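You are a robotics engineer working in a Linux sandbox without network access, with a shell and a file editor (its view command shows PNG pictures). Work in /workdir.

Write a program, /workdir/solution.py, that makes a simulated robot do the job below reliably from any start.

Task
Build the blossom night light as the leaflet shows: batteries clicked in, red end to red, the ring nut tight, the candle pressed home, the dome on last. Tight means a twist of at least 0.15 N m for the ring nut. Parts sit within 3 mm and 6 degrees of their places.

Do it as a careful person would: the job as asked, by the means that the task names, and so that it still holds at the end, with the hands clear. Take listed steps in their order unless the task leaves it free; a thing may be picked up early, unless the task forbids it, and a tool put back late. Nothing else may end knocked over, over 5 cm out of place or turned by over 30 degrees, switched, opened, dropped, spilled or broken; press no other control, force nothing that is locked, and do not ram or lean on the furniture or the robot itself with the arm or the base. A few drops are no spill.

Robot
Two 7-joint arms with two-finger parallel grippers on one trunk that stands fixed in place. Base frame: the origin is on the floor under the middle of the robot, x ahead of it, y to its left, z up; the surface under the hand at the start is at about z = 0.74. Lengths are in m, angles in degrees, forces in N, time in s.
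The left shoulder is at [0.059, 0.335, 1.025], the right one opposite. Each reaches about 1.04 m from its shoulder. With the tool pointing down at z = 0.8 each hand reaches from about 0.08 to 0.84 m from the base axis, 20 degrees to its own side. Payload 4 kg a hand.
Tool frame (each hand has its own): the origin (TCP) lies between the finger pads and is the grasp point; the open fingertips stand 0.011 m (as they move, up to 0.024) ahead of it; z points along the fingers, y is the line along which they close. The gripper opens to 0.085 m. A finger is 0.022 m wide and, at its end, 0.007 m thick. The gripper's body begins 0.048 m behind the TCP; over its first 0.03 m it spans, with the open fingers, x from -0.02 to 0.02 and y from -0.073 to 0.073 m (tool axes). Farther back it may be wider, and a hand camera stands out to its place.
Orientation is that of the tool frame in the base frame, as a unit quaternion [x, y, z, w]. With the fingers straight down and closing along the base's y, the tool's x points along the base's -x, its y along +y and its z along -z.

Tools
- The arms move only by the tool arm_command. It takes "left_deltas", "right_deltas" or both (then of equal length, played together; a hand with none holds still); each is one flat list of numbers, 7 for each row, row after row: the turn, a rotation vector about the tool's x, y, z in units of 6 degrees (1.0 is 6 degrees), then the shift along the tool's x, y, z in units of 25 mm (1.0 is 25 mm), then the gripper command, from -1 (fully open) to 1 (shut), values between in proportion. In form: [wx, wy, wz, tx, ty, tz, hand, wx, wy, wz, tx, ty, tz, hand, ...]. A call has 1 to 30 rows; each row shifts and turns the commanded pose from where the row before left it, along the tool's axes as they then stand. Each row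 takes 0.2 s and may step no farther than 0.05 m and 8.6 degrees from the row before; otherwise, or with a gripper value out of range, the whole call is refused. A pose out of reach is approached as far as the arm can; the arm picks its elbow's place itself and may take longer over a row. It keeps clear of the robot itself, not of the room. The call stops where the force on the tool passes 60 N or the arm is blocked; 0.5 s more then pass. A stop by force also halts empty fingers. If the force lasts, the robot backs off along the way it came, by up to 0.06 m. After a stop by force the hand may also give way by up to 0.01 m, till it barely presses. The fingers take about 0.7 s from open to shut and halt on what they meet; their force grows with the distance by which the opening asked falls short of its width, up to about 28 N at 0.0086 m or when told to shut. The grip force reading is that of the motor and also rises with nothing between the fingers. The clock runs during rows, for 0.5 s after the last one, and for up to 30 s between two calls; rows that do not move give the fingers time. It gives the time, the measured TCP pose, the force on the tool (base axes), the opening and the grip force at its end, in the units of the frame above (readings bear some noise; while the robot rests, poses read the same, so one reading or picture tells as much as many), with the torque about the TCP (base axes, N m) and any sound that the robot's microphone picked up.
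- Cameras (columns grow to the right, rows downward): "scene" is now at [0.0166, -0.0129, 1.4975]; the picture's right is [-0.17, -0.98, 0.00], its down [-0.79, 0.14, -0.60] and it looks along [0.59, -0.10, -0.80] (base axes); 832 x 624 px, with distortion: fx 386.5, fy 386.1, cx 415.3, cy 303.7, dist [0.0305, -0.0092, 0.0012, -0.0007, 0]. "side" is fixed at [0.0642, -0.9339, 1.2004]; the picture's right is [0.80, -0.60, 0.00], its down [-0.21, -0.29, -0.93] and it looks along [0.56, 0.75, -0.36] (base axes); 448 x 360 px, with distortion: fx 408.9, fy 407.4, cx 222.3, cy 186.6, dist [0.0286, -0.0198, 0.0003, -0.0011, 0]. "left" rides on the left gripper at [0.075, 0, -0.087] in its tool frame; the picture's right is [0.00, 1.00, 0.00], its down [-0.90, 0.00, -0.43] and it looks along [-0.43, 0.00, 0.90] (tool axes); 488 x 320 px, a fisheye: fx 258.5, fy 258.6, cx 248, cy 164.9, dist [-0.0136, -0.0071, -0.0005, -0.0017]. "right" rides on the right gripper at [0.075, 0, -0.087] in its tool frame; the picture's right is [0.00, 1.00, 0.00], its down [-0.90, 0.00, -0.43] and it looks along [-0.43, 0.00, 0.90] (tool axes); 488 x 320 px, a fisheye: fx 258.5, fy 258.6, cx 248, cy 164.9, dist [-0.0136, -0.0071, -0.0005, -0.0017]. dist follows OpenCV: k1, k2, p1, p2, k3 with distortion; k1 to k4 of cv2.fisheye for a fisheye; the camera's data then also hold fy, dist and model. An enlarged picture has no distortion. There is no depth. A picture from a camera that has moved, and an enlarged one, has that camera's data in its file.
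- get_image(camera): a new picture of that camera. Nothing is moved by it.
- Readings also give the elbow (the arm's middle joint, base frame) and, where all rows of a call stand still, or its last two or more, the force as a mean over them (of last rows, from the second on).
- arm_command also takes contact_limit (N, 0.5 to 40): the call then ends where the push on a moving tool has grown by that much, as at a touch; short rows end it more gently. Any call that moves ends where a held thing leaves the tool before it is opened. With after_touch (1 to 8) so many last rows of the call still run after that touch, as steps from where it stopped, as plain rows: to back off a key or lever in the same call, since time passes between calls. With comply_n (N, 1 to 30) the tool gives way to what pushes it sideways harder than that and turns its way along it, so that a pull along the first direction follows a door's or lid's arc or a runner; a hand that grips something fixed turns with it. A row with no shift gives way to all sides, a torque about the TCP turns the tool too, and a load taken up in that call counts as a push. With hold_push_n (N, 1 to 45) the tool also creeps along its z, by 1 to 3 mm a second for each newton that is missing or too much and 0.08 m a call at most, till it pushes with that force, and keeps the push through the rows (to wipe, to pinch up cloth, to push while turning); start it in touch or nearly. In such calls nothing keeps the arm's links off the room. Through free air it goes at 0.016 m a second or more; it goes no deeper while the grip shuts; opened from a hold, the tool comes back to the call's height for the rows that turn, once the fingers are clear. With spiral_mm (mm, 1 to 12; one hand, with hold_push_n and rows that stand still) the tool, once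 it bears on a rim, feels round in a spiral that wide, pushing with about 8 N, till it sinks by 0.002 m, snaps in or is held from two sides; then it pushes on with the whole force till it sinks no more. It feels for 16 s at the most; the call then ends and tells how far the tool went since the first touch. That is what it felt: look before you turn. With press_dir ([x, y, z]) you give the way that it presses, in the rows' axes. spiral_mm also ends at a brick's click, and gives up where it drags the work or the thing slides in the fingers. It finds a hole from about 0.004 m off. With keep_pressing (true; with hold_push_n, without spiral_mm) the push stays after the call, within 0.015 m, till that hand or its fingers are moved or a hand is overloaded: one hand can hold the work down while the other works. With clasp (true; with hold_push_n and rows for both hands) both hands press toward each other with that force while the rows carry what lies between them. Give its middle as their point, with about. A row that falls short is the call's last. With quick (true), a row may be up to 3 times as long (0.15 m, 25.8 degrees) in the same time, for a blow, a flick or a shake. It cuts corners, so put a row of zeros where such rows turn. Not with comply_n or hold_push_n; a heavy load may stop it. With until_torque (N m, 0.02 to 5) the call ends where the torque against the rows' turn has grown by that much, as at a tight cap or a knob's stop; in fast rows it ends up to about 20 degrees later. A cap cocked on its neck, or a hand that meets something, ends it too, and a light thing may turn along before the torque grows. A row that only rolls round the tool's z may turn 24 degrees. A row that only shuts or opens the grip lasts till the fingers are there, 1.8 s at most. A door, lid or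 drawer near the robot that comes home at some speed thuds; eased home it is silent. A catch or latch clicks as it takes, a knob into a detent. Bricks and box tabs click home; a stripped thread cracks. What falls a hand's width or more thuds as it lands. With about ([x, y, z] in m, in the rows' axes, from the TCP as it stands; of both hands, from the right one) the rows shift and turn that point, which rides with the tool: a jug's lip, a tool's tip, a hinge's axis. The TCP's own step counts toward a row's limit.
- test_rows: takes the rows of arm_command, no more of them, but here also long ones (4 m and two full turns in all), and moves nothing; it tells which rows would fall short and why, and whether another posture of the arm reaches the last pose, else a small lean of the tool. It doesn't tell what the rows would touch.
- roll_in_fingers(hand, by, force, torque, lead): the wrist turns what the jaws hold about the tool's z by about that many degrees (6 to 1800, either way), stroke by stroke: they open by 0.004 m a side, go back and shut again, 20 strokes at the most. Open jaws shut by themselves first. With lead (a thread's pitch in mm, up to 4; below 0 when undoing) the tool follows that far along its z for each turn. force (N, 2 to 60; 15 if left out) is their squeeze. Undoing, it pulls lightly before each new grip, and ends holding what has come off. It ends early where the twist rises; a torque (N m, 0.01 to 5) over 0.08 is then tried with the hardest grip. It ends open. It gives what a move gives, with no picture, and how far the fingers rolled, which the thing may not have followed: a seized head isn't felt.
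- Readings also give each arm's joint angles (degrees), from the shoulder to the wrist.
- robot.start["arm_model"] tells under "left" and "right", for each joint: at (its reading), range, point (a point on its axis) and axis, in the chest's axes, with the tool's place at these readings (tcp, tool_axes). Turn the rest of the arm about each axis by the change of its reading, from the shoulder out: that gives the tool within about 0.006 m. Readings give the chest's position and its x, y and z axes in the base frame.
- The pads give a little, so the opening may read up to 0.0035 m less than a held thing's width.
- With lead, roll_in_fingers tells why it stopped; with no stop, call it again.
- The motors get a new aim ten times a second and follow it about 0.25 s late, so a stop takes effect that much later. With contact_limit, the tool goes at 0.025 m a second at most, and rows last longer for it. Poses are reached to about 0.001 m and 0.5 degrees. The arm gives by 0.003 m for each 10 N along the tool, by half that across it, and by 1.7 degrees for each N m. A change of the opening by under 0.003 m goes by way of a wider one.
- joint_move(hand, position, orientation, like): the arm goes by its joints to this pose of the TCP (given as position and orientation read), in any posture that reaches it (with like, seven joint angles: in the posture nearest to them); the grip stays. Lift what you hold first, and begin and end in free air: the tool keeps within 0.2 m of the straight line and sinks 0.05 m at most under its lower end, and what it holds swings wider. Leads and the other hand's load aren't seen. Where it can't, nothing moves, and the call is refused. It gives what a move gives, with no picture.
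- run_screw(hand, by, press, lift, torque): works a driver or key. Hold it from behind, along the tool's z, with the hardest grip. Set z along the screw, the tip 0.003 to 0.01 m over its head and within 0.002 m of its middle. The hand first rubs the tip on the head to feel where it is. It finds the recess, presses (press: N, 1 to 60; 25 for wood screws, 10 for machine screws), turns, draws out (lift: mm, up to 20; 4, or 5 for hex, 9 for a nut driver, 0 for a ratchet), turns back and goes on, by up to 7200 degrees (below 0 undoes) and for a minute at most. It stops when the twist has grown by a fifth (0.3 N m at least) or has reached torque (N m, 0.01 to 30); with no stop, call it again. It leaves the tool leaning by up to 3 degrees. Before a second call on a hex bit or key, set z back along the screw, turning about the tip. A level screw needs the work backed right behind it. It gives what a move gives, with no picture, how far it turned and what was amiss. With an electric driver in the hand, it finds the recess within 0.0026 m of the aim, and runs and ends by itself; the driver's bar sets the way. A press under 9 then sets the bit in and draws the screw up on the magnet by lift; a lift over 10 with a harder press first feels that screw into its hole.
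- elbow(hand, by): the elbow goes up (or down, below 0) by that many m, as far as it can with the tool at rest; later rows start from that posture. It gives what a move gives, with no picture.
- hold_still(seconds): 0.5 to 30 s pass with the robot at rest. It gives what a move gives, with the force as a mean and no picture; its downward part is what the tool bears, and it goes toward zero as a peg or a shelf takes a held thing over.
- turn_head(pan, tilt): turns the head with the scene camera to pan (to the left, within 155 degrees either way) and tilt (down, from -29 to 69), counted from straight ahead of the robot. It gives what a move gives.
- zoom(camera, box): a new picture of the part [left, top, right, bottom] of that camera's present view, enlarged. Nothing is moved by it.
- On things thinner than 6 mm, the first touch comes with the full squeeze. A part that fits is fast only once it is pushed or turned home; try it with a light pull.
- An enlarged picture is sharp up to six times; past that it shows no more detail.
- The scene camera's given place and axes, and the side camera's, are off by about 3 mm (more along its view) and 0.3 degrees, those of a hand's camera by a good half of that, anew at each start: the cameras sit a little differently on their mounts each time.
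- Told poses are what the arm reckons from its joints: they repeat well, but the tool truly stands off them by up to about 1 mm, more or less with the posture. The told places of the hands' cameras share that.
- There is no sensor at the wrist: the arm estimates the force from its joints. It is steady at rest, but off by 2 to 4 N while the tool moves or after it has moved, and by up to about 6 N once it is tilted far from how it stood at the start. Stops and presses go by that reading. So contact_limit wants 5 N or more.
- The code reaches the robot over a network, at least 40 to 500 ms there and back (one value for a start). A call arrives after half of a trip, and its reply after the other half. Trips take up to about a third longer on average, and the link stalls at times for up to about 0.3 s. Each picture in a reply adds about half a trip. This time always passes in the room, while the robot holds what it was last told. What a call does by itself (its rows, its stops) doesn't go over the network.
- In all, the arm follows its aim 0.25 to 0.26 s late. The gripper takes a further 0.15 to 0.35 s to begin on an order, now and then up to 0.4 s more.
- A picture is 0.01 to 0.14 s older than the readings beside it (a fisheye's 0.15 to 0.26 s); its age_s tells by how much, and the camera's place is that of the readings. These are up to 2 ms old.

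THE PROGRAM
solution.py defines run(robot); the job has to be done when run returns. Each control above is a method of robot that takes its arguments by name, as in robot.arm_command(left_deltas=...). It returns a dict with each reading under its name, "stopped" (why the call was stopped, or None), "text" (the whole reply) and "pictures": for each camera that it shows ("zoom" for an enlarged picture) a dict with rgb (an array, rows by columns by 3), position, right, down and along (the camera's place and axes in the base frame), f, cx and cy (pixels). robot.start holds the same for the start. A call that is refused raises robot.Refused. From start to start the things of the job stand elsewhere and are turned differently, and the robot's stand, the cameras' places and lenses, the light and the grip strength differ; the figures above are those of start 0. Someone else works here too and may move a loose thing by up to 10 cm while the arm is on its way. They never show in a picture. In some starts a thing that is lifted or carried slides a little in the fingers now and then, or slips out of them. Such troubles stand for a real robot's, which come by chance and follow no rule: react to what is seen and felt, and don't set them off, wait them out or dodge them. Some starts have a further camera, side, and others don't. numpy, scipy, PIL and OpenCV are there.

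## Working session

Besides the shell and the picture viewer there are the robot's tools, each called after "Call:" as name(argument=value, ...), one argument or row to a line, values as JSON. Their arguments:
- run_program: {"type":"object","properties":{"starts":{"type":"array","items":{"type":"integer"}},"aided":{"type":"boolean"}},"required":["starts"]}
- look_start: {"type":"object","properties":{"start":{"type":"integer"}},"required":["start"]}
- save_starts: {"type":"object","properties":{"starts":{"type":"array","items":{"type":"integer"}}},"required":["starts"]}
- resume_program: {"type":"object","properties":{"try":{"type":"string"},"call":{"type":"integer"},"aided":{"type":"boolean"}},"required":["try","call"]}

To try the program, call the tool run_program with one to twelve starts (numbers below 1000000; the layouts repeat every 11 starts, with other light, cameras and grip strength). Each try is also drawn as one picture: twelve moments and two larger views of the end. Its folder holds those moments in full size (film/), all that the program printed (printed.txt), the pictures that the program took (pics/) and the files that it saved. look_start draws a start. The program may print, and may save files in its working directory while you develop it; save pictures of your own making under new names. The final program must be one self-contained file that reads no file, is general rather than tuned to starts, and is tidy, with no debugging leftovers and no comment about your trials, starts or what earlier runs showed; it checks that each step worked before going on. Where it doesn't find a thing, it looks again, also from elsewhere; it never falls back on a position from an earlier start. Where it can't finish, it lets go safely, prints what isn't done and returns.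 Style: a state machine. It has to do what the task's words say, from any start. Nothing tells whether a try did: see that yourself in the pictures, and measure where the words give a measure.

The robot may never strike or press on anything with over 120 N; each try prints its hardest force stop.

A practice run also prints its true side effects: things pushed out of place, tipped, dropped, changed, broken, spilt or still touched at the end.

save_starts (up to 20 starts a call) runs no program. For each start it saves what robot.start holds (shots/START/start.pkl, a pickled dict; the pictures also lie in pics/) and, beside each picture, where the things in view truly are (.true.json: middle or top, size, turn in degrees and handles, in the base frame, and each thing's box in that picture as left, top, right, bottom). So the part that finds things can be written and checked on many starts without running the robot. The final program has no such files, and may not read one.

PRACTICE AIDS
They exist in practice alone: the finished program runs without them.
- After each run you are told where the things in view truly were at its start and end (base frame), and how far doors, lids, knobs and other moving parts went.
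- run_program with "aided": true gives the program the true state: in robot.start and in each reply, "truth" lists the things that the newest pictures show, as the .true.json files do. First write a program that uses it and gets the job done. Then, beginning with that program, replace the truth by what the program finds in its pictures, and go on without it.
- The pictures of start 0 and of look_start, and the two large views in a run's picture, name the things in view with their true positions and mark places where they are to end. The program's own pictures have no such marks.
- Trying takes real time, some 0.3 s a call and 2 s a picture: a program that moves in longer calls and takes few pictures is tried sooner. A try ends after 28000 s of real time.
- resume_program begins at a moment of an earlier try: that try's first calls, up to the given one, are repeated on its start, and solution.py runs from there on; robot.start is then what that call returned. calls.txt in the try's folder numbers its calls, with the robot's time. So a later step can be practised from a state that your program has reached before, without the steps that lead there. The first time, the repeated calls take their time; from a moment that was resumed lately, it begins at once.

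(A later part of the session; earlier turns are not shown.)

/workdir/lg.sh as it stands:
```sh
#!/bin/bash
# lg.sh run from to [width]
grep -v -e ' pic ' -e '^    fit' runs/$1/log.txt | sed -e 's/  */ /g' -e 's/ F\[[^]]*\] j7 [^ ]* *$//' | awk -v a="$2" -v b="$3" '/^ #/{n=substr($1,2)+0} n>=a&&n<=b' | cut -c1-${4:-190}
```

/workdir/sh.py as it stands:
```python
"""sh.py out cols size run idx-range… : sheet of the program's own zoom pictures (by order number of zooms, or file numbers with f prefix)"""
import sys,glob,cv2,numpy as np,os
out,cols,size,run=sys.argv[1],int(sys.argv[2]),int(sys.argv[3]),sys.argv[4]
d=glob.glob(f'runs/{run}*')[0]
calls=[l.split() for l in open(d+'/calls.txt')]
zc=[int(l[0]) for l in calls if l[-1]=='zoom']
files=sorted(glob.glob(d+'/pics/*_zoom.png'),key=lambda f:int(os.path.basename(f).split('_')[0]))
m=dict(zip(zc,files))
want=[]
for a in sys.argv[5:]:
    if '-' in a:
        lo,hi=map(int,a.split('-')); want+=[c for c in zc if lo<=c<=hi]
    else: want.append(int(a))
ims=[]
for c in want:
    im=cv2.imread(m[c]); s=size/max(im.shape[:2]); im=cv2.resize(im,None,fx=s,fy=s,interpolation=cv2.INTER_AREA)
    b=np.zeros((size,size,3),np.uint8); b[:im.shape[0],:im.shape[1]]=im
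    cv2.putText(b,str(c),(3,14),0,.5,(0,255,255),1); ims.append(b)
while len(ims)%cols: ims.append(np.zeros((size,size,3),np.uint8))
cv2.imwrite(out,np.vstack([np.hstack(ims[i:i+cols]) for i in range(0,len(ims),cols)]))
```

```bash
cd /workdir && ./lg.sh 029_start100 81 150 150 | grep -v '^   ' | cut -c1-150; python3 sh.py v/a.png 5 320 029_start100 55 58 59 65 66 68 69 74 75 93-112 | head
```

```text
 #81 162s l30 [444.9 601.9 1029.5] f24 l3 op14.1
 #82 163s l2 [433.1 670.6 1030.0] f40 l0 op14.1
 #83 164s l1 [429.1 669.8 1029.6] f40 l0 op14.1
survey 7s boards {'rack': ('[651.0 195.3 740.0]', 90.4), 'rest': ('[516.2 194.4 740.0]', 90.2), 'leaflet': ('[773.2 -47.8 740.0]', 0.1)} 
 deck [471.7 -293.4 751.0] y163.0 t0.0 h0 s1.00 
 dome [695.6 -362.8 817.5] y0.0 t0.0 h0 s1.00 
 pink [826.8 225.6 765.5] y0.0 t0.0 h0 s0.91 
 pink [616.0 99.8 773.5] y0.0 t0.0 h0 s0.89 
 yellow [626.2 398.9 765.5] y0.0 t0.0 h0 s0.89 
 leaf [724.4 -133.2 762.0] y25.6 t0.0 h0 s0.87 
 yellow [437.6 365.3 765.5] y0.0 t0.0 h0 s0.87 
 leaf [772.8 284.8 762.0] y46.8 t0.0 h0 s0.84 
 leaf [720.2 45.3 762.0] y-6.5 t0.0 h0 s0.82 
 candle [517.0 285.7 790.5] y0.0 t0.0 h0 s0.80 
 nut [518.2 174.0 751.5] y0.0 t0.0 h0 s0.61 
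 leaf [694.3 229.7 762.0] y11.6 t0.0 h0 s0.57 
 base [582.2 -43.9 772.0] y-88.9 t0.0 h0 s1.00
=== fit_battery at 164s call 89
 #90 181s l30 [569.5 -83.8 905.6] f176 l26 op14.1
 #91 182s l3 [569.2 -84.4 833.9] f176 l26 op14.1
 #92 183s l1 [571.5 -83.6 836.5] f176 l26 op14.1
lamp 0s base [581.3 -44.1 772.0] y-89.2 t0.0 h0 | 
load True battery [582.8 -79.7 820.7] y91.6 t90.1 h1 in [-4.0 0.2 19.4] [-52.6 -0.6] 
 #95 187s l3 [570.9 -83.6 792.8] f176 l26 op14.1 F[-1 -2 -1] j7 43,59,103/101 cont10 
 #96 189s l7 [570.9 -84.2 782.5] f176 l26 op14.1 F[0 -0 0] j7 43,60,102/101 cont12 stopped in row 7 (left hand): the force on the tool changed by as m
 #97 191s l8 [571.4 -84.8 781.8] f176 l26 op14.1 F[-4 4 19] j7 43,60,102/100 hold20 
 #98 193s l5 [570.5 -83.7 807.7] f176 l26 op14.1
 #99 195s l4 [570.8 -83.9 836.7] f176 l26 op14.1
lamp 0s base [581.2 -44.0 772.0] y-89.1 t0.0 h0 | 
load True battery [582.9 -80.2 822.1] y116.3 t95.9 h3 in [-5.2 0.3 18.6] [-49.8 -0.1] 
 #102 199s l3 [566.7 -83.5 790.6] f174 l32 op14.1 F[0 -1 -2] j7 47,57,95/91 cont10 
 #103 201s l7 [567.1 -84.1 783.0] f174 l32 op14.1 F[1 -0 -1] j7 47,58,94/91 cont12 stopped in row 6 (left hand): the force on the tool changed by as m
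 #104 203s l8 [568.2 -84.6 781.9] f175 l32 op14.1 F[-5 4 20] j7 47,58,94/90 hold20 
 #105 205s l5 [567.4 -83.4 806.3] f174 l32 op14.1
 #106 207s l4 [568.2 -84.2 834.2] f174 l31 op14.1
lamp 0s base [581.1 -44.2 772.0] y-89.0 t0.0 h0 | 
load True battery [582.0 -81.0 820.6] y106.2 t93.7 h2 in [-5.3 0.1 19.0] [-48.0 0.3] 
 #109 211s l3 [567.7 -83.7 789.3] f173 l35 op14.1 F[-0 -1 -1] j7 49,57,90/86 cont10 
 #110 212s l6 [568.5 -83.2 782.3] f173 l35 op14.1 F[-0 -1 0] j7 49,58,89/85 cont12 stopped in row 6 (left hand): the force on the tool changed by as m
 #111 215s l8 [568.8 -83.5 781.6] f174 l35 op14.1 F[-5 4 21] j7 49,58,89/84 hold20 
 #112 217s l5 [568.3 -83.5 807.4] f173 l35 op14.1
!!! Hitch('the battery does not click in')
=== recover at 217s call 112
 #113 219s l5 [568.1 -82.8 867.1] f173 l35 op14.1
 #114 226s l30 [447.3 567.3 1028.0] f16 l5 op14.1
 #115 227s l3 [428.2 669.5 1027.7] f40 l0 op14.1
 #116 228s l1 [430.5 669.6 1030.3] f40 l0 op14.1
survey 6s boards {'rack': ('[651.2 195.3 740.0]', 90.2), 'rest': ('[516.3 194.4 740.0]', 90.2), 'leaflet': ('[773.3 -48.1 740.0]', 0.1)} 
 deck [471.7 -293.4 751.0] y162.9 t0.0 h0 s1.00 
 dome [695.7 -362.8 817.5] y0.0 t0.0 h0 s1.00 
 pink [826.8 225.6 765.5] y0.0 t0.0 h0 s0.91 
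 pink [616.2 99.9 773.5] y0.0 t0.0 h0 s0.89 
 yellow [626.3 398.9 765.5] y0.0 t0.0 h0 s0.89 
 yellow [437.6 365.3 765.5] y0.0 t0.0 h0 s0.87 
 leaf [724.5 -133.2 762.0] y25.0 t0.0 h0 s0.87 
 leaf [772.8 285.0 762.0] y47.9 t0.0 h0 s0.84 
 leaf [719.9 45.3 762.0] y-7.3 t0.0 h0 s0.83 
 candle [516.4 285.3 790.5] y0.0 t0.0 h0 s0.81 
 nut [518.2 174.0 751.5] y0.0 t0.0 h0 s0.61 
 leaf [686.7 227.1 770.0] y20.8 t0.0 h0 s0.60 
 base [582.2 -44.0 772.0] y-89.0 t0.0 h0 s1.00
 #123 242s l25 [393.8 158.8 817.2] f-28 l0 op14.1
 #124 244s l2 [394.9 156.5 792.4] f-28 l1 op14.1 F[1 -0 -1] j7 44,34,23/-35 cont10 
 #125 246s l5 [394.7 157.9 774.9] f-28 l0 op14.1 F[0 0 -1] j7 42,36,25/-37 cont6 
 #126 247s l1 [394.7 157.9 775.1] f-28 l0 op20.7
 #127 249s l5 [394.4 157.8 825.3] f-28 l0 op20.7
 #128 254s l17 [428.6 670.3 949.0] f40 l0 op20.7
survey 6s boards {'rack': ('[651.3 195.3 740.0]', 90.2), 'rest': ('[516.3 194.5 740.0]', 90.1), 'leaflet': ('[773.3 -48.0 740.0]', 0.1)} 
 deck [471.7 -293.4 751.0] y163.1 t0.0 h0 s1.00 
 dome [695.6 -362.7 817.5] y0.0 t0.0 h0 s1.00 
 pink [826.9 225.5 765.5] y0.0 t0.0 h0 s0.91 
 pink [616.2 99.9 773.5] y0.0 t0.0 h0 s0.89 
 yellow [626.2 398.8 765.5] y0.0 t0.0 h0 s0.89 
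 leaf [724.7 -133.2 762.0] y25.8 t0.0 h0 s0.87 
 yellow [437.6 365.3 765.5] y0.0 t0.0 h0 s0.87 
 leaf [772.9 284.8 762.0] y48.0 t0.0 h0 s0.84 
 leaf [719.9 45.2 762.0] y-6.7 t0.0 h0 s0.82 
 candle [516.4 285.4 790.5] y0.0 t0.0 h0 s0.80 
 battery [397.4 156.7 747.2] y151.1 t90.0 h151 s0.79 
 nut [518.2 173.9 751.5] y0.0 t0.0 h0 s0.61 
 leaf [686.2 227.2 770.0] y19.4 t0.0 h0 s0.60 
 base [582.2 -43.9 772.0] y-89.1 t0.0 h0 s1.00
=== fit_battery at 254s call 134
plan battery [397 157 747] t90 right c3.0 w14 take f151 l0 -> lamp ('battery', 1) f1 l12 0s
 #135 269s r24 [398.4 155.7 827.6] f81 l0 op85.1
 #137 272s r6 [397.5 157.1 827.7] f151 l0 op85.1
measure 0s battery [397.9 158.4 747.2] y153.8 t90.0 h154
plan battery [398 158 747] t90 right c3.1 w14 take f154 l0 -> lamp ('battery', 1) f1 l12 0s
 #139 274s r4 [397.3 157.7 802.4] f154 l0 op27.9
 #140 276s r2 [397.7 158.6 766.7] f154 l0 op27.9 F[0 0 1] j7 32,66,67/83 cont8 
 #141 278s r1 [398.2 158.1 766.9] f154 l0 op14.1
load True battery [398.4 157.9 747.2] y-152.0 t89.9 h154 in [-0.3 -0.1 19.7] [57.3 0.0] 
 #143 281s r5 [398.0 158.1 812.7] f154 l0 op14.1
 #144 285s r18 [584.6 -83.4 840.4] f1 l12 op14.1
lamp 0s base [580.7 -43.6 772.0] y-89.0 t0.0 h0 | 
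load True battery [586.2 -79.2 821.1] y89.6 t89.7 h1 in [1.6 -0.1 19.7] [57.3 0.2] 
 #147 289s r3 [579.1 -83.0 795.6] f1 l12 op14.1 F[-0 -0 1] j7 22,48,-3/-29 cont10 
 #148 291s r6 [579.4 -84.0 780.7] f1 l12 op14.1 F[-1 2 3] j7 22,50,-3/-29 cont12 heard: snap
 #149 292s r1 [579.4 -84.1 780.7] f1 l12 op20.7
 #150 294s r6 [579.7 -84.1 850.9] f1 l12 op20.7
lamp 0s base [580.8 -43.9 772.0] y-88.7 t0.0 h0 | 
=== fit_battery at 294s call 151
=== fit_deck at 294s call 151
plan deck [472 -293 740] t0 right c0.5 w32 take f30 l0 -> lamp f138 l0 0s
```

View /workdir/v/a.png

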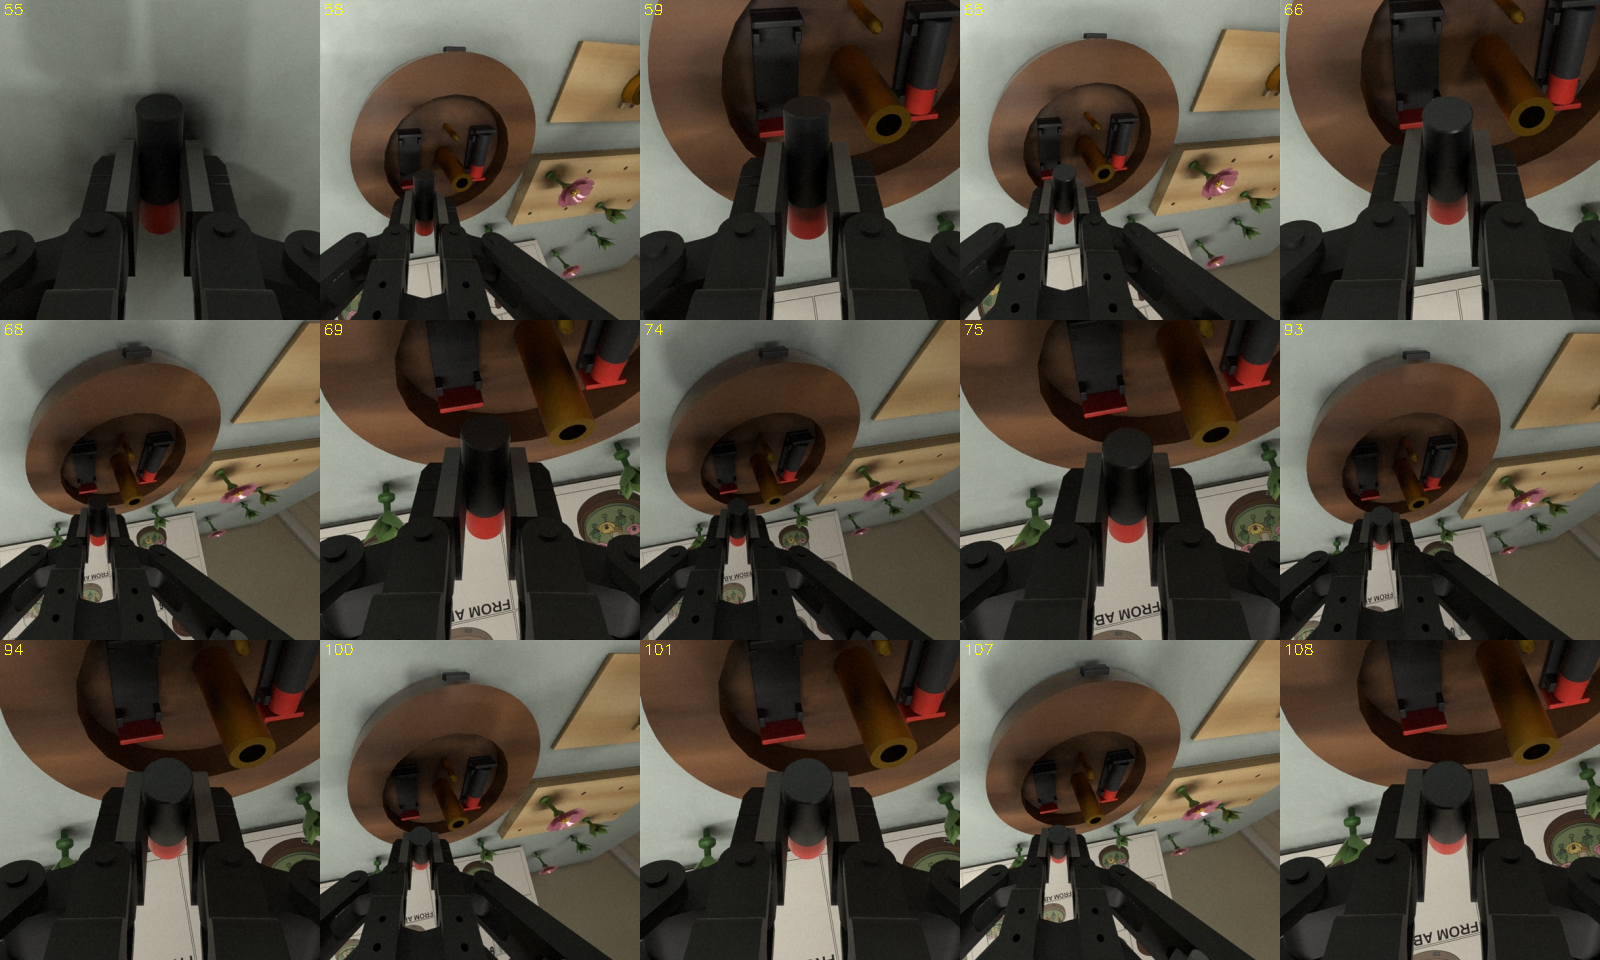

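```bash
cd /workdir && wc -l src/*.py && cat src/h_bench.py
```

```text
   115 src/a_geom.py
    90 src/b_shapes.py
   243 src/c_vision.py
   326 src/d_find.py
   124 src/e_room.py
   330 src/f_robot.py
   215 src/g_plan.py
   335 src/h_bench.py
   661 src/i_job.py
  2439 total
# ------------------------------------------------------------------------------- knowing what is on the table

class Bench:
    """The robot and what it knows of the table: fixtures, loose parts, the lamp and what has been fitted to it."""

    def __init__(self, robot):
        self.robot = robot
        self.readings = dict(robot.start)
        self.arms = [Arm(robot, name, self.readings) for name in ('left', 'right')]
        self.head = None
        self.boards = {}
        self.lamp = None
        self.fitted = {}
        self.loose = []
        self.bare = None
        self.dome_taken = False

    @property
    def frames(self):
        return {'lamp': self.lamp, 'rack': self.boards.get('rack'), 'room': Pose(np.zeros(3))}

    @property
    def built(self):
        return [Thing(thing.kind, self.lamp @ thing.pose) for thing in self.fitted.values()]

    @property
    def missing(self):
        kinds = [thing.kind for thing in self.loose + self.built]
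        return [kind for kind, count in WANTED.items() if kinds.count(kind) < count]

    @property
    def fixtures(self):
        decks = {'deck': thing.pose for thing in self.loose + self.built if thing.kind == 'deck'}
        return {**self.boards, **decks, 'base': self.lamp}

    def board_pieces(self, kind):
        return pieces_of(kind, self.boards[kind]) if kind in self.boards else []

    def room(self, without=None):
        things = [Thing(kind, pose) for kind, pose in self.boards.items()] + [t for t in self.loose if t is not without]
        if self.lamp:
            things += [Thing('base', self.lamp)] + [thing for thing in self.built if thing.kind != 'battery']
        return Room(things)

    def other(self, arm):
        return self.arms[arm is self.arms[0]]

    def park(self, arm):
        spot = Pose(vec(0.43, 0.67 * arm.side, 1.03 if arm.held else 0.95), tool_rotation(40 * arm.side))
        if norm(arm.pose.p - spot.p) > 0.01 and not arm.tangled:
            arm.travel(spot, self.room())
        if arm.tangled:
            arm.untangle()

    def go(self, arm, pose, without=None):
        """Moves one arm to a pose once the other is out of its way."""
        self.park(self.other(arm))
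        if arm.tangled:
            self.park(arm)
        arm.travel(arm.pulled_in(pose), self.room(without))

    def free_pose(self, arm, pose):
        """The lowest pose over a given one that the open hand reaches with room round it."""
        room = self.room()
        for rise in np.arange(0, 0.3, 0.01):
            raised = arm.pulled_in(pose + Z * rise)
            if room.hand_clearance(raised, 0.085) > 12 * MM:
                return raised
        raise Hitch('no room for the hand')

    def viewpoint(self, arm, point, height, facing=None):
        """A pose from which a hand's camera has a point in the middle of its picture."""
        if facing is None:
            facing = heading(point - arm.shoulder) if abs(arm.roll) > 120 else heading(arm.pose.R[:, 0])
        pose = arm.pulled_in(Pose(point + Z * height, tool_rotation(facing)))
        if arm.comfort(pose) is None:
            pose = Pose(pose.p, tool_rotation(heading(point - arm.shoulder)))
        return self.free_pose(arm, pose)

    def nearest_arm(self, point):
        return min(self.arms, key=lambda arm: norm(flat(point - arm.shoulder)))

    # ---- the head camera

    def overview(self):
        """Enlarged pictures of the whole table, with the arms out of the way."""
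        for arm in self.arms:
            self.park(arm)
        return [self.head.look(vec(x, y, TABLE), 0.21) for x in (0.76, 0.4) for y in (0.38, -0.42, -0.02)]

    def survey(self, views=None):
        """Finds everything afresh."""
        overhead = stitched(views or self.overview())
        table = area = table_area(overhead)
        self.boards = find_boards(overhead, table)
        leaflet = find_leaflet(overhead, table)
        if leaflet:
            self.boards['leaflet'] = leaflet
            area = table & ~overhead.outline(pieces_of('leaflet', leaflet))
        deck = None if 'deck' in self.fitted else find_deck(overhead, area)
        self.lamp = self.spot_lamp(overhead, area, hull_of('deck', deck) if deck else ()) or self.lamp
        if self.lamp is None:
            raise Hitch('the base is not to be seen')
        deck = deck and propped_on(self.lamp, deck, overhead.pose.p)
        dome = find_dome(overhead, table, self.lamp if self.dome_taken else None)
        self.loose = [Thing(kind, pose) for kind, pose in (('deck', deck), ('dome', dome)) if pose]
        self.adopt(overhead, table)
        bare = (overhead.mask('grey') * area > 0.5).astype(np.uint8)
        self.bare = overhead, cv2.distanceTransform(bare, cv2.DIST_L2, 3) * MM

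    def adopt(self, overhead, table):
        """Adds the parts that an overhead map shows and that are still missing to the loose ones."""
        known = [thing for thing in self.loose + self.built if thing.kind != 'deck']
        if 'deck' not in self.fitted:
            known += [Thing('base marks', self.lamp), Thing('post', self.lamp)]
        for thing in find_loose(overhead, self.fixtures, table, known, self.missing):
            parts = [other for other in self.loose + self.built if other.kind in MARKS]
            if thing.kind in self.missing and all(norm(thing.middle - other.middle) > 15 * MM for other in parts):
                self.loose.append(thing)

    def bare_spots(self, radius, step):
        """Points on the table round which the head camera saw nothing within a radius."""
        overhead, distance = self.bare
        spots = table_grid(step)
        columns, rows = overhead.project(spots).astype(int).T
        return spots[distance[rows, columns] > radius]

    def spot_lamp(self, overhead, area, hidden):
        """The lamp's pose anywhere in an overhead map, or None."""
        middle = level(find_ring(overhead, 'walnut', area, 76 * MM, 90 * MM, TABLE + RIM_TOP), TABLE)
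        if any(thing.kind in PICKS for thing in self.built):
            return self.read_lamp(overhead, upright(middle, self.lamp.yaw), 30, hidden)
        return self.read_lamp(overhead, upright(middle), 180, hidden)

    def read_lamp(self, view, pose, spread, hidden=()):
        """The lamp's pose near a given one, or None. With no spread, or with picks over its marks, it keeps its yaw."""
        parts = [thing for thing in self.fitted.values() if thing.kind != 'deck']
        for _ in range(2):
            if 'deck' in self.fitted:
                covers = [piece for t in parts if t.kind != 'battery' for piece in hull_of(t.kind, pose @ t.pose)]
            else:
                covers = [piece for t in parts if spread < 90 for piece in pieces_of(t.kind, pose @ t.pose)]
                covers.append(pieces_of('post', pose)[0])
            seen, marked = locate('lamp' if 'deck' in self.fitted else 'base', [view], pose, spread, [*hidden, *covers])
            if seen and spread == 0:
                return upright(seen.p, pose.yaw)
            if seen and any(thing.kind in BLOSSOMS for thing in parts):
                rough = self.turned_to_blossoms(view, upright(seen.p, pose.yaw), spread, hidden)
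                return seen if marked > 0.35 and abs(wrap(seen.yaw - rough.yaw)) < 4 else rough
            if seen and marked < 0.35 and any(thing.kind in PICKS for thing in parts):
                return upright(seen.p, pose.yaw)
            if marked < 0.3:
                return None
            if not parts or (norm(seen.p - pose.p) < 3 * MM and abs(wrap(seen.yaw - pose.yaw)) < 4):
                break
            pose, spread = seen, 5
        return seen

    def turned_to_blossoms(self, view, pose, spread, hidden):
        """A pose of the lamp, turned within a spread if the planted blossoms then fit a picture clearly better."""
        heads = [(colour, thing.pose(points)) for thing in self.fitted.values() if thing.kind in BLOSSOMS
                 for colour, points in SHAPES[thing.kind] if colour != 'green']
        match = Match(heads, view, pose, 40 * MM, 128, hidden)
        best = max((pose.turned(turn(Z, angle)) for angle in range(-spread, spread + 1)), key=match.score)
        return best if match.score(best) > match.score(pose) + 0.15 else pose

    def glance_at_lamp(self, arm):
        """Checks with the head camera that the lamp still stands where it did. Returns whether it is to be seen."""
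        overhead = self.head.look(self.lamp.p + Z * RIM_TOP, 0.2).overhead(self.lamp.p, (0.25, 0.25), MM)
        seen = self.spot_lamp(overhead, ~overhead.outline(self.board_pieces('leaflet')), arm.load)
        if seen and (norm(seen.p - self.lamp.p) > 5 * MM or abs(wrap(seen.yaw - self.lamp.yaw)) > 5):
            self.lamp = seen
        return seen is not None

    # ---- the hand cameras

    def calibrate(self):
        """Finds how each camera sits on its mount, from the holes of the deck and of the rack."""
        self.readings.update(self.robot.turn_head(pan=-3, tilt=53))
        self.head = Camera(self.robot, 'scene', self.robot.get_image(camera='scene')['pictures']['scene'])
        views = self.overview()
        self.head.balance_on(views, table_grid(0.015))
        self.survey(views)
        targets = {kind: pose for kind, pose in self.fixtures.items() if kind in HOLES}
        if not targets:
            raise Hitch('neither the deck nor the rack is to be seen')
        measured = {}
        for arm in self.arms:
            kind = min(targets, key=lambda k: norm(targets[k].p - arm.shoulder))
            measured[kind] = self.calibrate_hand(arm, kind, targets[kind])
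        views, sightings = self.overview(), []
        for (kind, pose), view in itertools.product(measured.items(), views):
            seen = view.shows(pose.p) and locate(kind, [view], targets[kind], 0, self.board_pieces('rest'))[0]
            if seen and norm(seen.p - targets[kind].p) < 4 * MM:
                shown, pixels = hole_pixels(view, seen(HOLES[kind]))
                sightings += [(view, pose(HOLES[kind][shown]), pixels)] if shown else []
        self.head.calibrate(sightings)
        for view in views:
            view.pose = self.head.corrected(view, self.head.error)
        self.survey(views)

    def calibrate_hand(self, arm, kind, pose):
        """Calibrates a hand's camera on three views of the deck or the rack, whose pose it returns."""
        views, sightings = [], []
        for angle in (-110, 0, 110):
            self.go(arm, self.viewpoint(arm, pose.p, 0.15, heading(pose.p - arm.shoulder) + angle))
            views.append(arm.camera.look(pose.p, 0.13))
        arm.camera.balance_on(views, self.bare_spots(0.02, 0.008))
        for view in views:
            seen, _ = locate(kind, [view], pose, 5, self.board_pieces('rest'))
            shown, pixels = hole_pixels(view, seen(HOLES[kind])) if seen else ([], None)
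            if not shown:
                raise Hitch(f'the holes of the {kind} are not to be seen')
            sightings.append((view, HOLES[kind][shown], pixels))
        return arm.camera.calibrate(sightings, seen)

    def two_views(self, arm, hover, point, radius):
        """Pictures of a point from a pose and, before that, with the camera rolled round to one side."""
        views = []
        for pose in (hover.turned(turn(hover.axis, -70 if arm.roll_at(hover) > 0 else 70)), hover):
            self.go(arm, self.free_pose(arm, pose))
            views.append(arm.camera.look(point, radius))
        return views

    def measure(self, arm, thing, hover):
        """Updates a loose thing's pose from close by."""
        size, higher = {'deck': (0.13, 0.04), 'dome': (0.13, 0.04)}.get(thing.kind, (0.06, 0))
        arm.asked = 0.085
        views = self.two_views(arm, hover + Z * higher, thing.pose(Z * GRIPS[thing.kind][0] * MM * 0.8), size)
        if thing.kind == 'deck':
            pose, score = measure_deck(views, thing.pose, pieces_of('post', self.lamp))
        elif thing.kind == 'dome':
            pose, score = measure_dome(views, thing.pose)
        else:
            built = [other for other in self.built if other.kind in MARKS]
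            for chosen in (views, views[1:], views[:1]):
                pose, score = measure_loose(thing, chosen, self.fixtures, built)
                if score > 0.6:
                    break
        if score < 0.4:
            raise Hitch(f'the {thing.kind} is not where it was')
        thing.pose, thing.measured = pose, True

    def measure_from_above(self, thing):
        arm, grip = self.nearest_arm(thing.middle), thing.pose(Z * GRIPS[thing.kind][0] * MM)
        self.measure(arm, thing, self.viewpoint(arm, grip, 0.08, heading(grip - arm.shoulder)))

    def watch_lamp(self, arm, spread=10):
        """Updates the lamp's pose with a hand's camera from where the hand is. Returns the picture."""
        view = arm.camera.look(self.lamp.p + Z * 0.04, 0.11)
        seen = self.read_lamp(view, self.lamp, spread, arm.load)
        if seen is None:
            raise Hitch('the lamp is not where it was')
        self.lamp = seen
        return view

    def watch_rack(self, arm, hole):
        """Updates the rack's pose with a hand's camera, if that sees enough of it."""
        view = arm.camera.look(hole, 0.09)
        hidden = [piece for thing in self.loose if thing.kind in MARKS for piece in hull_of(thing.kind, thing.pose)]
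        pose, marked = locate('rack', [view], self.boards['rack'], 0, hidden + arm.load + self.board_pieces('rest'))
        if marked > 0.3:
            self.boards['rack'] = pose

    def watch_load(self, arm, since):
        """Updates the pose of the part in a hand's fingers, which it may have changed since it was 'gripped',
        'carried', 'pushed' against something or 'sighted'. Returns the picture if that shows the part."""
        grasp, tool = arm.held, arm.pose
        pose, pivot = tool @ grasp.pose, tool(grasp.point)
        large = grasp.kind in ('deck', 'dome')
        corners = np.vstack(arm.load)
        view = arm.camera.look((corners.min(0) + corners.max(0)) / 2 - Z * 0.01, 0.12 if large else 0.05)
        if grasp.kind == 'dome':
            expected = pose(Z * 2 * MM)
            rim, share = find_dome_rim(view, expected)
            if share > 0.4:
                pose = pose.turned(swing(expected - pivot, rim - pivot), expected) + (rim - expected)
                grasp.pose = tool.inverse() @ pose
            return view
        across, closing, _ = tool.R.T
        if since != 'gripped':
            pitch, roll = {'carried': (3, 5 if arm.load_has_slid else 0.7), 'pushed': (6, 4)}.get(since, (0.3, 0.3))
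            sinking = Z * (2 - 1.7 * grasp.blindness) * MM
            freedoms = shifts(across * MM, closing * 0.4 * MM, sinking) + turns(closing * pitch, across * roll)
        elif grasp.kind in PICKS and pose.tilt < 30:
            freedoms, pivot = sliding(0.4 * MM) + turns(X * 2, Y * 2), pose.p
        else:
            freedoms = shifts(cross(closing, Z) * 2 * MM, closing * 0.4 * MM) + turns(closing / 2, across / 2, Z)
        if grasp.kind in ('leaf', 'deck'):
            freedoms += turns(pose.axis * 20)
        behind = [thing for thing in self.loose + self.built if thing.kind in MARKS] + [Thing('post', self.lamp)]
        matches = [Match(kind, view, pose, pixels=200 if large else 128, behind=behind)
                   for kind in [grasp.kind] + ['deck marks'] * (grasp.kind == 'deck')]
        before = np.mean([match.score(pose) for match in matches])
        pose, score = fit(matches, pose, freedoms, pivot)
        if score > max(before + 0.08, 0.4) or (score > 0.75 and (grasp.kind != 'candle' or since == 'sighted')):
            grasp.pose = tool.inverse() @ pose
        return view if score > 0.4 else None

    def sight_axis(self, arm):
        """Finds which way a held pick or candle points by showing it to the head camera from two sides, as the hand's
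        own camera looks nearly along it."""
        grasp, eye = arm.held, self.head.nominal.pose.p
        behind = min(self.bare_spots(0.03, 0.02), key=lambda spot: norm(spot - vec(0.7, 0, TABLE)))
        spot, planes = behind + 0.27 * (eye - behind), []
        for side in sorted((-60, 60), key=lambda side: abs(wrap(side - heading(arm.pose.R[:, 0])))):
            rotation = tool_rotation(heading(spot - eye) + side)
            if grasp.pose.axis[0] < 0:
                rotation = swing(rotation @ grasp.pose.axis, Z) @ rotation
            self.go(arm, self.free_pose(arm, Pose(spot - rotation @ grasp.pose.p, rotation)))
            arm.clear_sight(eye, spot)
            part = arm.pose @ grasp.pose
            sight = unit(part(Z * 0.025) - eye)
            match = Match(grasp.kind, self.head.look(part(Z * 0.025), 0.08), part, pixels=128, hidden=arm.fingers,
                          behind=[thing for thing in self.loose + self.built if thing.kind in MARKS])
            freedoms = shifts(*match.view.pose.R.T[:2] * 4 * MM) + turns(sight * 10, unit(cross(sight, part.axis)) * 3)
            seen, score = fit([match], part, freedoms, arm.pose(grasp.point), (8, 6, 4, 2, 2, 1, 1))
            planes += [cross(sight, seen.axis) @ arm.pose.R] * (score > 0.4)
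        if len(planes) == 2:
            axis = cross(*planes)
            grasp.pose = grasp.pose.turned(swing(grasp.pose.axis, axis * (axis @ grasp.pose.axis)), grasp.point)

    def search(self, kinds):
        """Looks for a part from above with the hand cameras, where the head camera cannot see it."""
        table = [(vec(x, y, TABLE), 0) for x in (0.7, 0.4) for y in (-0.35, -0.1, 0.15, 0.35)]
        for spot, angle in [(self.lamp.p, 0), *table, (self.lamp.p, 100), (self.lamp.p, -100)]:
            arm = self.nearest_arm(spot)
            self.go(arm, self.viewpoint(arm, spot, 0.27, heading(spot - arm.shoulder) + angle))
            overhead = arm.camera.look(spot, 0.25).overhead(spot, (0.25, 0.25), 0.8 * MM)
            self.adopt(overhead, table_area(overhead))
            if any(thing.kind in kinds for thing in self.loose):
                return
        raise Hitch(f'no {" or ".join(kinds)} is to be seen')
```

```bash
cd /workdir && cat src/f_robot.py
```

```text
# -------------------------------------------------------------------------------------------- arms and cameras

class Hitch(Exception):
    """A step did not go as planned."""


class Impasse(Exception):
    """A step failed in a way that trying again cannot mend."""


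class Camera:
    """One camera with its colour balance and the correction of its place on its mount."""

    def __init__(self, robot, name, picture, mount=lambda: Pose(np.zeros(3)), hides=list):
        self.robot, self.name, self.mount, self.hides = robot, name, mount, hides
        self.fisheye = picture.get('model') == 'fisheye'
        self.error = Pose(np.zeros(3))
        self.nominal = View(picture['rgb'], mount().inverse() @ self.told(picture), picture['f'],
                            [picture['cx'], picture['cy']])
        self.balance = np.ones(3, np.float32)

    @staticmethod
    def told(picture):
        axes = np.column_stack([picture[axis] for axis in ('right', 'down', 'along')])
        return Pose(np.array(picture['position'], float), Rotation.from_matrix(axes).as_matrix())

    def balance_on(self, views, spots):
        """Takes the commonest pale tint that the views show at spots of the table for grey, from these views on."""
        samples = []
        for view in views:
            columns, rows = view.project(spots[view.shows(spots)]).astype(int).T
            samples += list(blur(view.rgb, 2)[rows, columns][~view.outline(view.hidden, 8)[rows, columns]])
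        tints = np.array([sample / sample[1] for sample in samples
                          if max(0.15, 0.7 * sample.max()) < sample.min() and max(sample * self.balance) < 0.96])
        if len(tints) > 20:
            commonest = max(tints[::5], key=lambda tint: np.sum(np.abs(tints - tint).max(1) < 0.012))
            tint = tints[np.abs(tints - commonest).max(1) < 0.02].mean(0)
            self.balance *= tint
            for view in views:
                view.rgb /= tint

    def pixels(self, points):
        """About where points are in the camera's whole picture."""
        local = (self.mount() @ self.nominal.pose).inverse()(points)
        off_axis = np.maximum(np.hypot(local[..., :1], local[..., 1:2]), 1e-9)
        angle = np.arctan2(off_axis, local[..., 2:])
        spread = angle if self.fisheye else np.tan(np.minimum(angle, 1.5))
        return self.nominal.centre + self.nominal.focal * spread * local[..., :2] / off_axis

    def look(self, point, radius):
        """An enlarged picture of the surroundings of a point."""
        width, height = self.nominal.size
        half = self.nominal.focal * np.arctan2(radius, norm(point - (self.mount() @ self.nominal.pose).p))
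        half = np.minimum(vec(half * (1 if self.fisheye else width / height), half), (width / 2, height / 2))
        middle = np.clip(self.pixels(point), half, (width, height) - half)
        box = [int(edge) for edge in (*(middle - half), *(middle + half))]
        picture = self.robot.zoom(camera=self.name, box=box)['pictures']['zoom']
        rgb = np.maximum(picture['rgb'], 1).astype(np.float32) / 255 / self.balance
        view = View(rgb, self.told(picture), picture['f'], [picture['cx'], picture['cy']])
        view.mount, view.told, view.hidden = self.mount(), view.pose, self.hides()
        view.pose = self.corrected(view, self.error)
        return view

    def corrected(self, view, error):
        frame = view.mount @ self.nominal.pose
        return frame @ error @ frame.inverse() @ view.told

    def calibrate(self, sightings, target=None):
        """Finds the mount's error from (view, points, pixels) triples. With a target, the points are in its frame
        and its place on the table is found as well and returned."""
        def unpack(values):
            error = Pose(values[:3] * 2 * MM, cv2.Rodrigues(np.radians(values[3:6] * 0.25))[0])
            place = target.turned(turn(Z, values[8])) + flat(values[6:8] * 5 * MM) if target else Pose(np.zeros(3))
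            return error, place

        def misfit(values):
            error, place = unpack(values)
            errors = [values]
            for view, points, pixels in sightings:
                view.pose = self.corrected(view, error)
                scale = norm(place(points).mean(0) - view.pose.p) / view.focal / (0.3 * MM)
                errors.append((view.project(place(points)) - pixels).ravel() * scale)
            return np.concatenate(errors)

        values = optimize.least_squares(misfit, np.zeros(9), loss='soft_l1').x
        if np.median(np.abs(misfit(values)[9:])) > 4 or np.abs(values[:6]).max() > 8:
            raise Hitch(f'the pictures of the {self.name} camera do not agree')
        self.error, place = unpack(values)
        return place


class Arm:
    """One arm: where it can go, and moving it there."""

    ROLL_LIMIT = 150
    EASY_POSTURE = vec(-38, 27, 9, 71, -4, 82, 6)

    def __init__(self, robot, name, readings):
        self.robot, self.name, self.readings = robot, name, readings
        self.side = 1 if name == 'left' else -1
        self.model = {key: np.array(value) for key, value in robot.start['arm_model'][name].items()}
        self.chest = Pose(np.array(robot.start['chest position']), np.array(robot.start['chest axes']).T)
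        self.shoulder, elbow, wrist, tcp = self.chest([*self.model['point'][1::2], self.model['tcp']])
        self.upper, self.fore, self.hand = norm(elbow - self.shoulder), norm(wrist - elbow), norm(tcp - wrist)
        self.asked = 0.085
        self.held = None
        self.sounds = ''
        self.snags = []  # tool poses at which something went wrong
        picture = robot.start.get('pictures', {}).get(name) or robot.get_image(camera=name)['pictures'][name]
        self.camera = Camera(robot, name, picture, lambda: self.pose, lambda: self.fingers)

    @property
    def pose(self):
        return Pose(np.array(self.readings[self.name + '_position']),
                    Rotation.from_quat(self.readings[self.name + '_orientation']).as_matrix())

    @property
    def opening(self):
        return self.readings[self.name + '_opening']

    @property
    def joints(self):
        return np.array(self.readings[self.name + '_joint angles'])

    @property
    def roll(self):
        return self.side * self.joints[6]

    @property
    def tangled(self):
        """Whether the upper arm has swung past the vertical or the wrist has flipped, which winds up the joints."""
        swivel, lean, *_, wrist, _ = self.joints
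        return abs(swivel) > 110 or lean < 0 or wrist < 0

    @property
    def fingers(self):
        return [self.pose(piece) for piece in finger_pieces(self.opening + (2 * MM if self.held else 0))]

    @property
    def load(self):
        return hull_of(self.held.kind, self.pose @ self.held.pose) if self.held else []

    @property
    def load_has_slid(self):
        return abs(self.opening - self.held.closed) > 0.4 * MM

    def pose_at(self, joints):
        tool = Pose(self.model['tcp'], self.model['tool_axes'].T)
        for i in reversed(range(7)):
            tool = tool.turned(turn(self.model['axis'][i], joints[i] - self.model['at'][i]), self.model['point'][i])
        return self.chest @ tool

    def slack(self, pose):
        """How much farther the wrist could be from the shoulder."""
        return self.upper + self.fore - norm(pose.p - pose.axis * self.hand - self.shoulder)

    def forearm(self, pose):
        span = pose.p - pose.axis * self.hand - self.shoulder
        length = min(norm(span), self.upper + self.fore - MM)
        along = (self.upper ** 2 - self.fore ** 2 + length ** 2) / (2 * length)
        outward = turn(span, -20 * self.side) @ unit(cross(cross(span, Z), span))
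        return unit(unit(span) * (length - along) - outward * np.sqrt(max(self.upper ** 2 - along ** 2, 0)))

    def roll_at(self, pose):
        """About the angle of the last joint at a pose, counted about the tool's z."""
        return wrap(90 - heading(cross(pose.axis, self.forearm(pose)) @ pose.R))

    def comfort(self, pose):
        """A cost for standing at a pose, or None where the arm cannot."""
        slack, wrist = self.slack(pose), flat(pose.p - pose.axis * self.hand)
        near_body = wrist[0] < 0.15 or norm(wrist - vec(0.19, -0.37 * self.side, 0)) < 0.25
        if near_body or not 6 * MM < slack < 0.45:
            return None
        forearm, roll = self.forearm(pose), abs(self.roll_at(pose))
        bent_down = cross(forearm, pose.axis) @ cross(Z, forearm) > 0
        if roll > self.ROLL_LIMIT or not bent_down or not 28 < between(forearm, pose.axis) < 110:
            return None
        return max(0, 1 - slack / 0.025) + max(0, roll - 120) / 40

    def pulled_in(self, pose):
        """The pose, drawn level toward the shoulder or with the wrist unbent as far as is needed to reach it."""
        for _ in range(60):
            forearm = self.forearm(pose)
            if self.slack(pose) < 8 * MM:
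                pose = pose + unit(flat(self.shoulder - pose.p + pose.axis * self.hand)) * 5 * MM
            elif between(forearm, pose.axis) > 113:
                pose = pose.turned(turn(cross(pose.axis, forearm), 1))
            else:
                break
        return pose

    @contextlib.contextmanager
    def trying(self, tool):
        """Notes a tool pose as one to avoid if the work there goes wrong."""
        try:
            yield
        except Hitch:
            self.snags.append(tool)
            raise

    def command(self, poses, **options):
        """Moves the tool through poses, one row each. Returns why it stopped early, or None."""
        options = {name: value for name, value in options.items() if value}
        grip = float(np.clip(1 - 2 * self.asked / 0.085, -1, 1))
        steps = [a.inverse() @ b for a, b in zip([self.pose] + poses, poses)]
        rows = [[*np.degrees(cv2.Rodrigues(step.R)[0].ravel()) / 6, *step.p / 0.025, grip] for step in steps]
        for first in range(0, len(rows), 30):
            deltas = {self.name + '_deltas': [float(value) for row in rows[first:first + 30] for value in row]}
            reply = self.robot.arm_command(**deltas, **options)
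            self.readings.update(reply)
            self.sounds += ' '.join(line for line in reply['text'].split('\n') if 'heard' in line)
            if self.held and (self.opening < self.held.width - 8 * MM or 'left the tool' in reply['text']):
                lost, self.held = self.held, None
                raise Hitch(f'the {lost.kind} left the fingers')
            if reply['stopped'] or 'out of reach' in reply['text']:
                return reply['stopped'] or 'out of reach'
        return None

    def line(self, start, end, step):
        """Rows along a straight line."""
        spin = cv2.Rodrigues(end.R @ start.R.T)[0].ravel()
        count = max(1, int(np.ceil(max(norm(end.p - start.p) / step, np.degrees(norm(spin)) / 8))))
        return [start.turned(cv2.Rodrigues(spin * k)[0]) + (end.p - start.p) * k
                for k in np.arange(1, count + 1) / count]

    def rolling(self, start, angle, step=23.0, advance=0.0):
        """Rows that roll the tool about its own z."""
        count = int(np.ceil(abs(angle) / step))
        return [start.turned(turn(start.axis, angle * k)) + start.axis * advance * k
                for k in np.arange(1, count + 1) / max(count, 1)]

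    def sweep(self, start, end, step):
        """Rows from one pose to another that roll the way round which the last joint allows."""
        def base(k):
            return start.turned(turn(cross(start.axis, end.axis) + 1e-9, k * lean)) + (end.p - start.p) * k

        lean = between(start.axis, end.axis)
        drift = np.unwrap(np.radians([self.roll_at(base(k)) for k in np.linspace(0, 1, 8)]))
        arrival = self.roll + np.degrees(drift[-1] - drift[0])
        spin = heading(end.R[:, 0] @ base(1).R)
        spin += 360 * round((self.roll_at(end) - arrival - spin) / 360)
        count = max(1, int(np.ceil(max(norm(end.p - start.p) / step, lean / 6))))
        during = np.clip(spin, *vec(-1, 1) * count * np.sqrt(8.2 ** 2 - (lean / count) ** 2))
        before = spin - during if abs(self.roll) > abs(self.roll_at(end)) else 0
        rows = self.rolling(start, before)
        rows += [base(k).turned(turn(base(k).axis, before + during * k)) for k in np.arange(1, count + 1) / count]
        return rows + self.rolling(rows[-1], spin - during - before)

    def travel(self, target, room):
        """Goes to a pose over the top of whatever is in the way."""
        start = self.pose
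        points = np.vstack([outside(round(opening, 3)) for opening in {max(self.asked, self.opening), self.opening}])
        if self.held:
            points = np.vstack([points] + pieces_of(self.held.kind, self.held.pose))
        wanted = 8 * MM + min(0.25 * norm(flat(target.p - start.p)), 17 * MM)
        for height in np.arange(max(start.p[2], target.p[2]), 1.25, 0.015):
            rise, fall = (self.pulled_in(Pose(level(pose.p, height), pose.R)) for pose in (start, target))
            route = self.sweep(rise, fall, 0.035 if self.held else 0.048)
            if all(room.clearance(pose(points)) > wanted for pose in [rise] + route):
                break
        else:
            raise Hitch('no free way for the hand')
        rows = route if rise.is_near(start, 0.1 * MM, 0.05) else self.line(start, rise, 0.025) + [rise] + route
        if not fall.is_near(target, 0.1 * MM, 0.05):
            rows += [fall] + self.line(fall, target, 0.025)
        stopped = self.command(rows)
        if not stopped and not self.pose.is_near(target, 2.5 * MM, 2):
            stopped = self.move(target)
        if stopped or not self.pose.is_near(target, 4 * MM, 4):
            raise Hitch(f'the {self.name} arm did not get where it was sent ({stopped})')

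    def swing_to(self, joints):
        """Goes to a posture, unless the tool would end low or the robot finds no way. Returns whether it did."""
        tool = self.pose_at(joints)
        with contextlib.suppress(self.robot.Refused):
            if tool.p[2] > 0.96:
                self.readings.update(self.robot.joint_move(
                    hand=self.name, position=tool.p.tolist(), like=joints.tolist(),
                    orientation=Rotation.from_matrix(tool.R).as_quat().tolist()))
                return True
        return False

    def untangle(self):
        """Rises and swings to an easy posture, in stages where there is no way for the whole."""
        if self.pose.p[2] < 1:
            self.move(self.pulled_in(self.pose + Z * (1.02 - self.pose.p[2])))
        parts = [np.ones(7), np.arange(7) < 4, np.arange(7) >= 4, *np.eye(7)[[5, 4, 6]]]
        for _ in range(10):
            if self.swing_to(self.EASY_POSTURE):
                return
            way = self.EASY_POSTURE - self.joints
            stages = [way * part * share for part in parts for share in (1, 0.7, 0.5, 0.25)]
            if not any(self.swing_to(self.joints + stage) for stage in stages[1:] if norm(stage) > 10):
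                break
        raise Hitch(f'the {self.name} arm finds no way out of its posture')

    def clear_sight(self, eye, point):
        """Raises the elbow if it is in the way of a camera's sight of a point."""
        if norm(cross(self.readings[self.name + '_elbow'] - eye, unit(point - eye))) < 0.11:
            self.readings.update(self.robot.elbow(hand=self.name, by=0.06))

    def move(self, target, step=0.02, **options):
        return self.command(self.line(self.pose, target, step), **options)

    def shift(self, offset, step=0.02, **options):
        return self.move(self.pose + offset, step, **options)

    def lift(self, height):
        """Goes straight up, gently at first, and inward only where the reach demands it."""
        clear = self.pose + Z * min(height, 0.02)
        rows = self.line(self.pose, clear, 0.007)
        if height > 0.02:
            rows += self.line(clear, self.pulled_in(self.pose + Z * height), 0.02)
        if self.command(rows):
            raise Hitch(f'the {self.name} hand could not rise')

    def grip(self, opening):
        self.asked = opening
        self.command([self.pose])

    def release(self, extra=7 * MM):
        self.held = None
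        self.grip(min(self.opening + extra, 0.085))

    def press(self, force, spiral=0):
        """Pushes straight down, feeling round for a hole if a spiral's width is given."""
        down = [float(value) for value in -Z @ self.pose.R]
        self.command([self.pose] * (2 if spiral else 8), hold_push_n=force, press_dir=down, spiral_mm=spiral)
```

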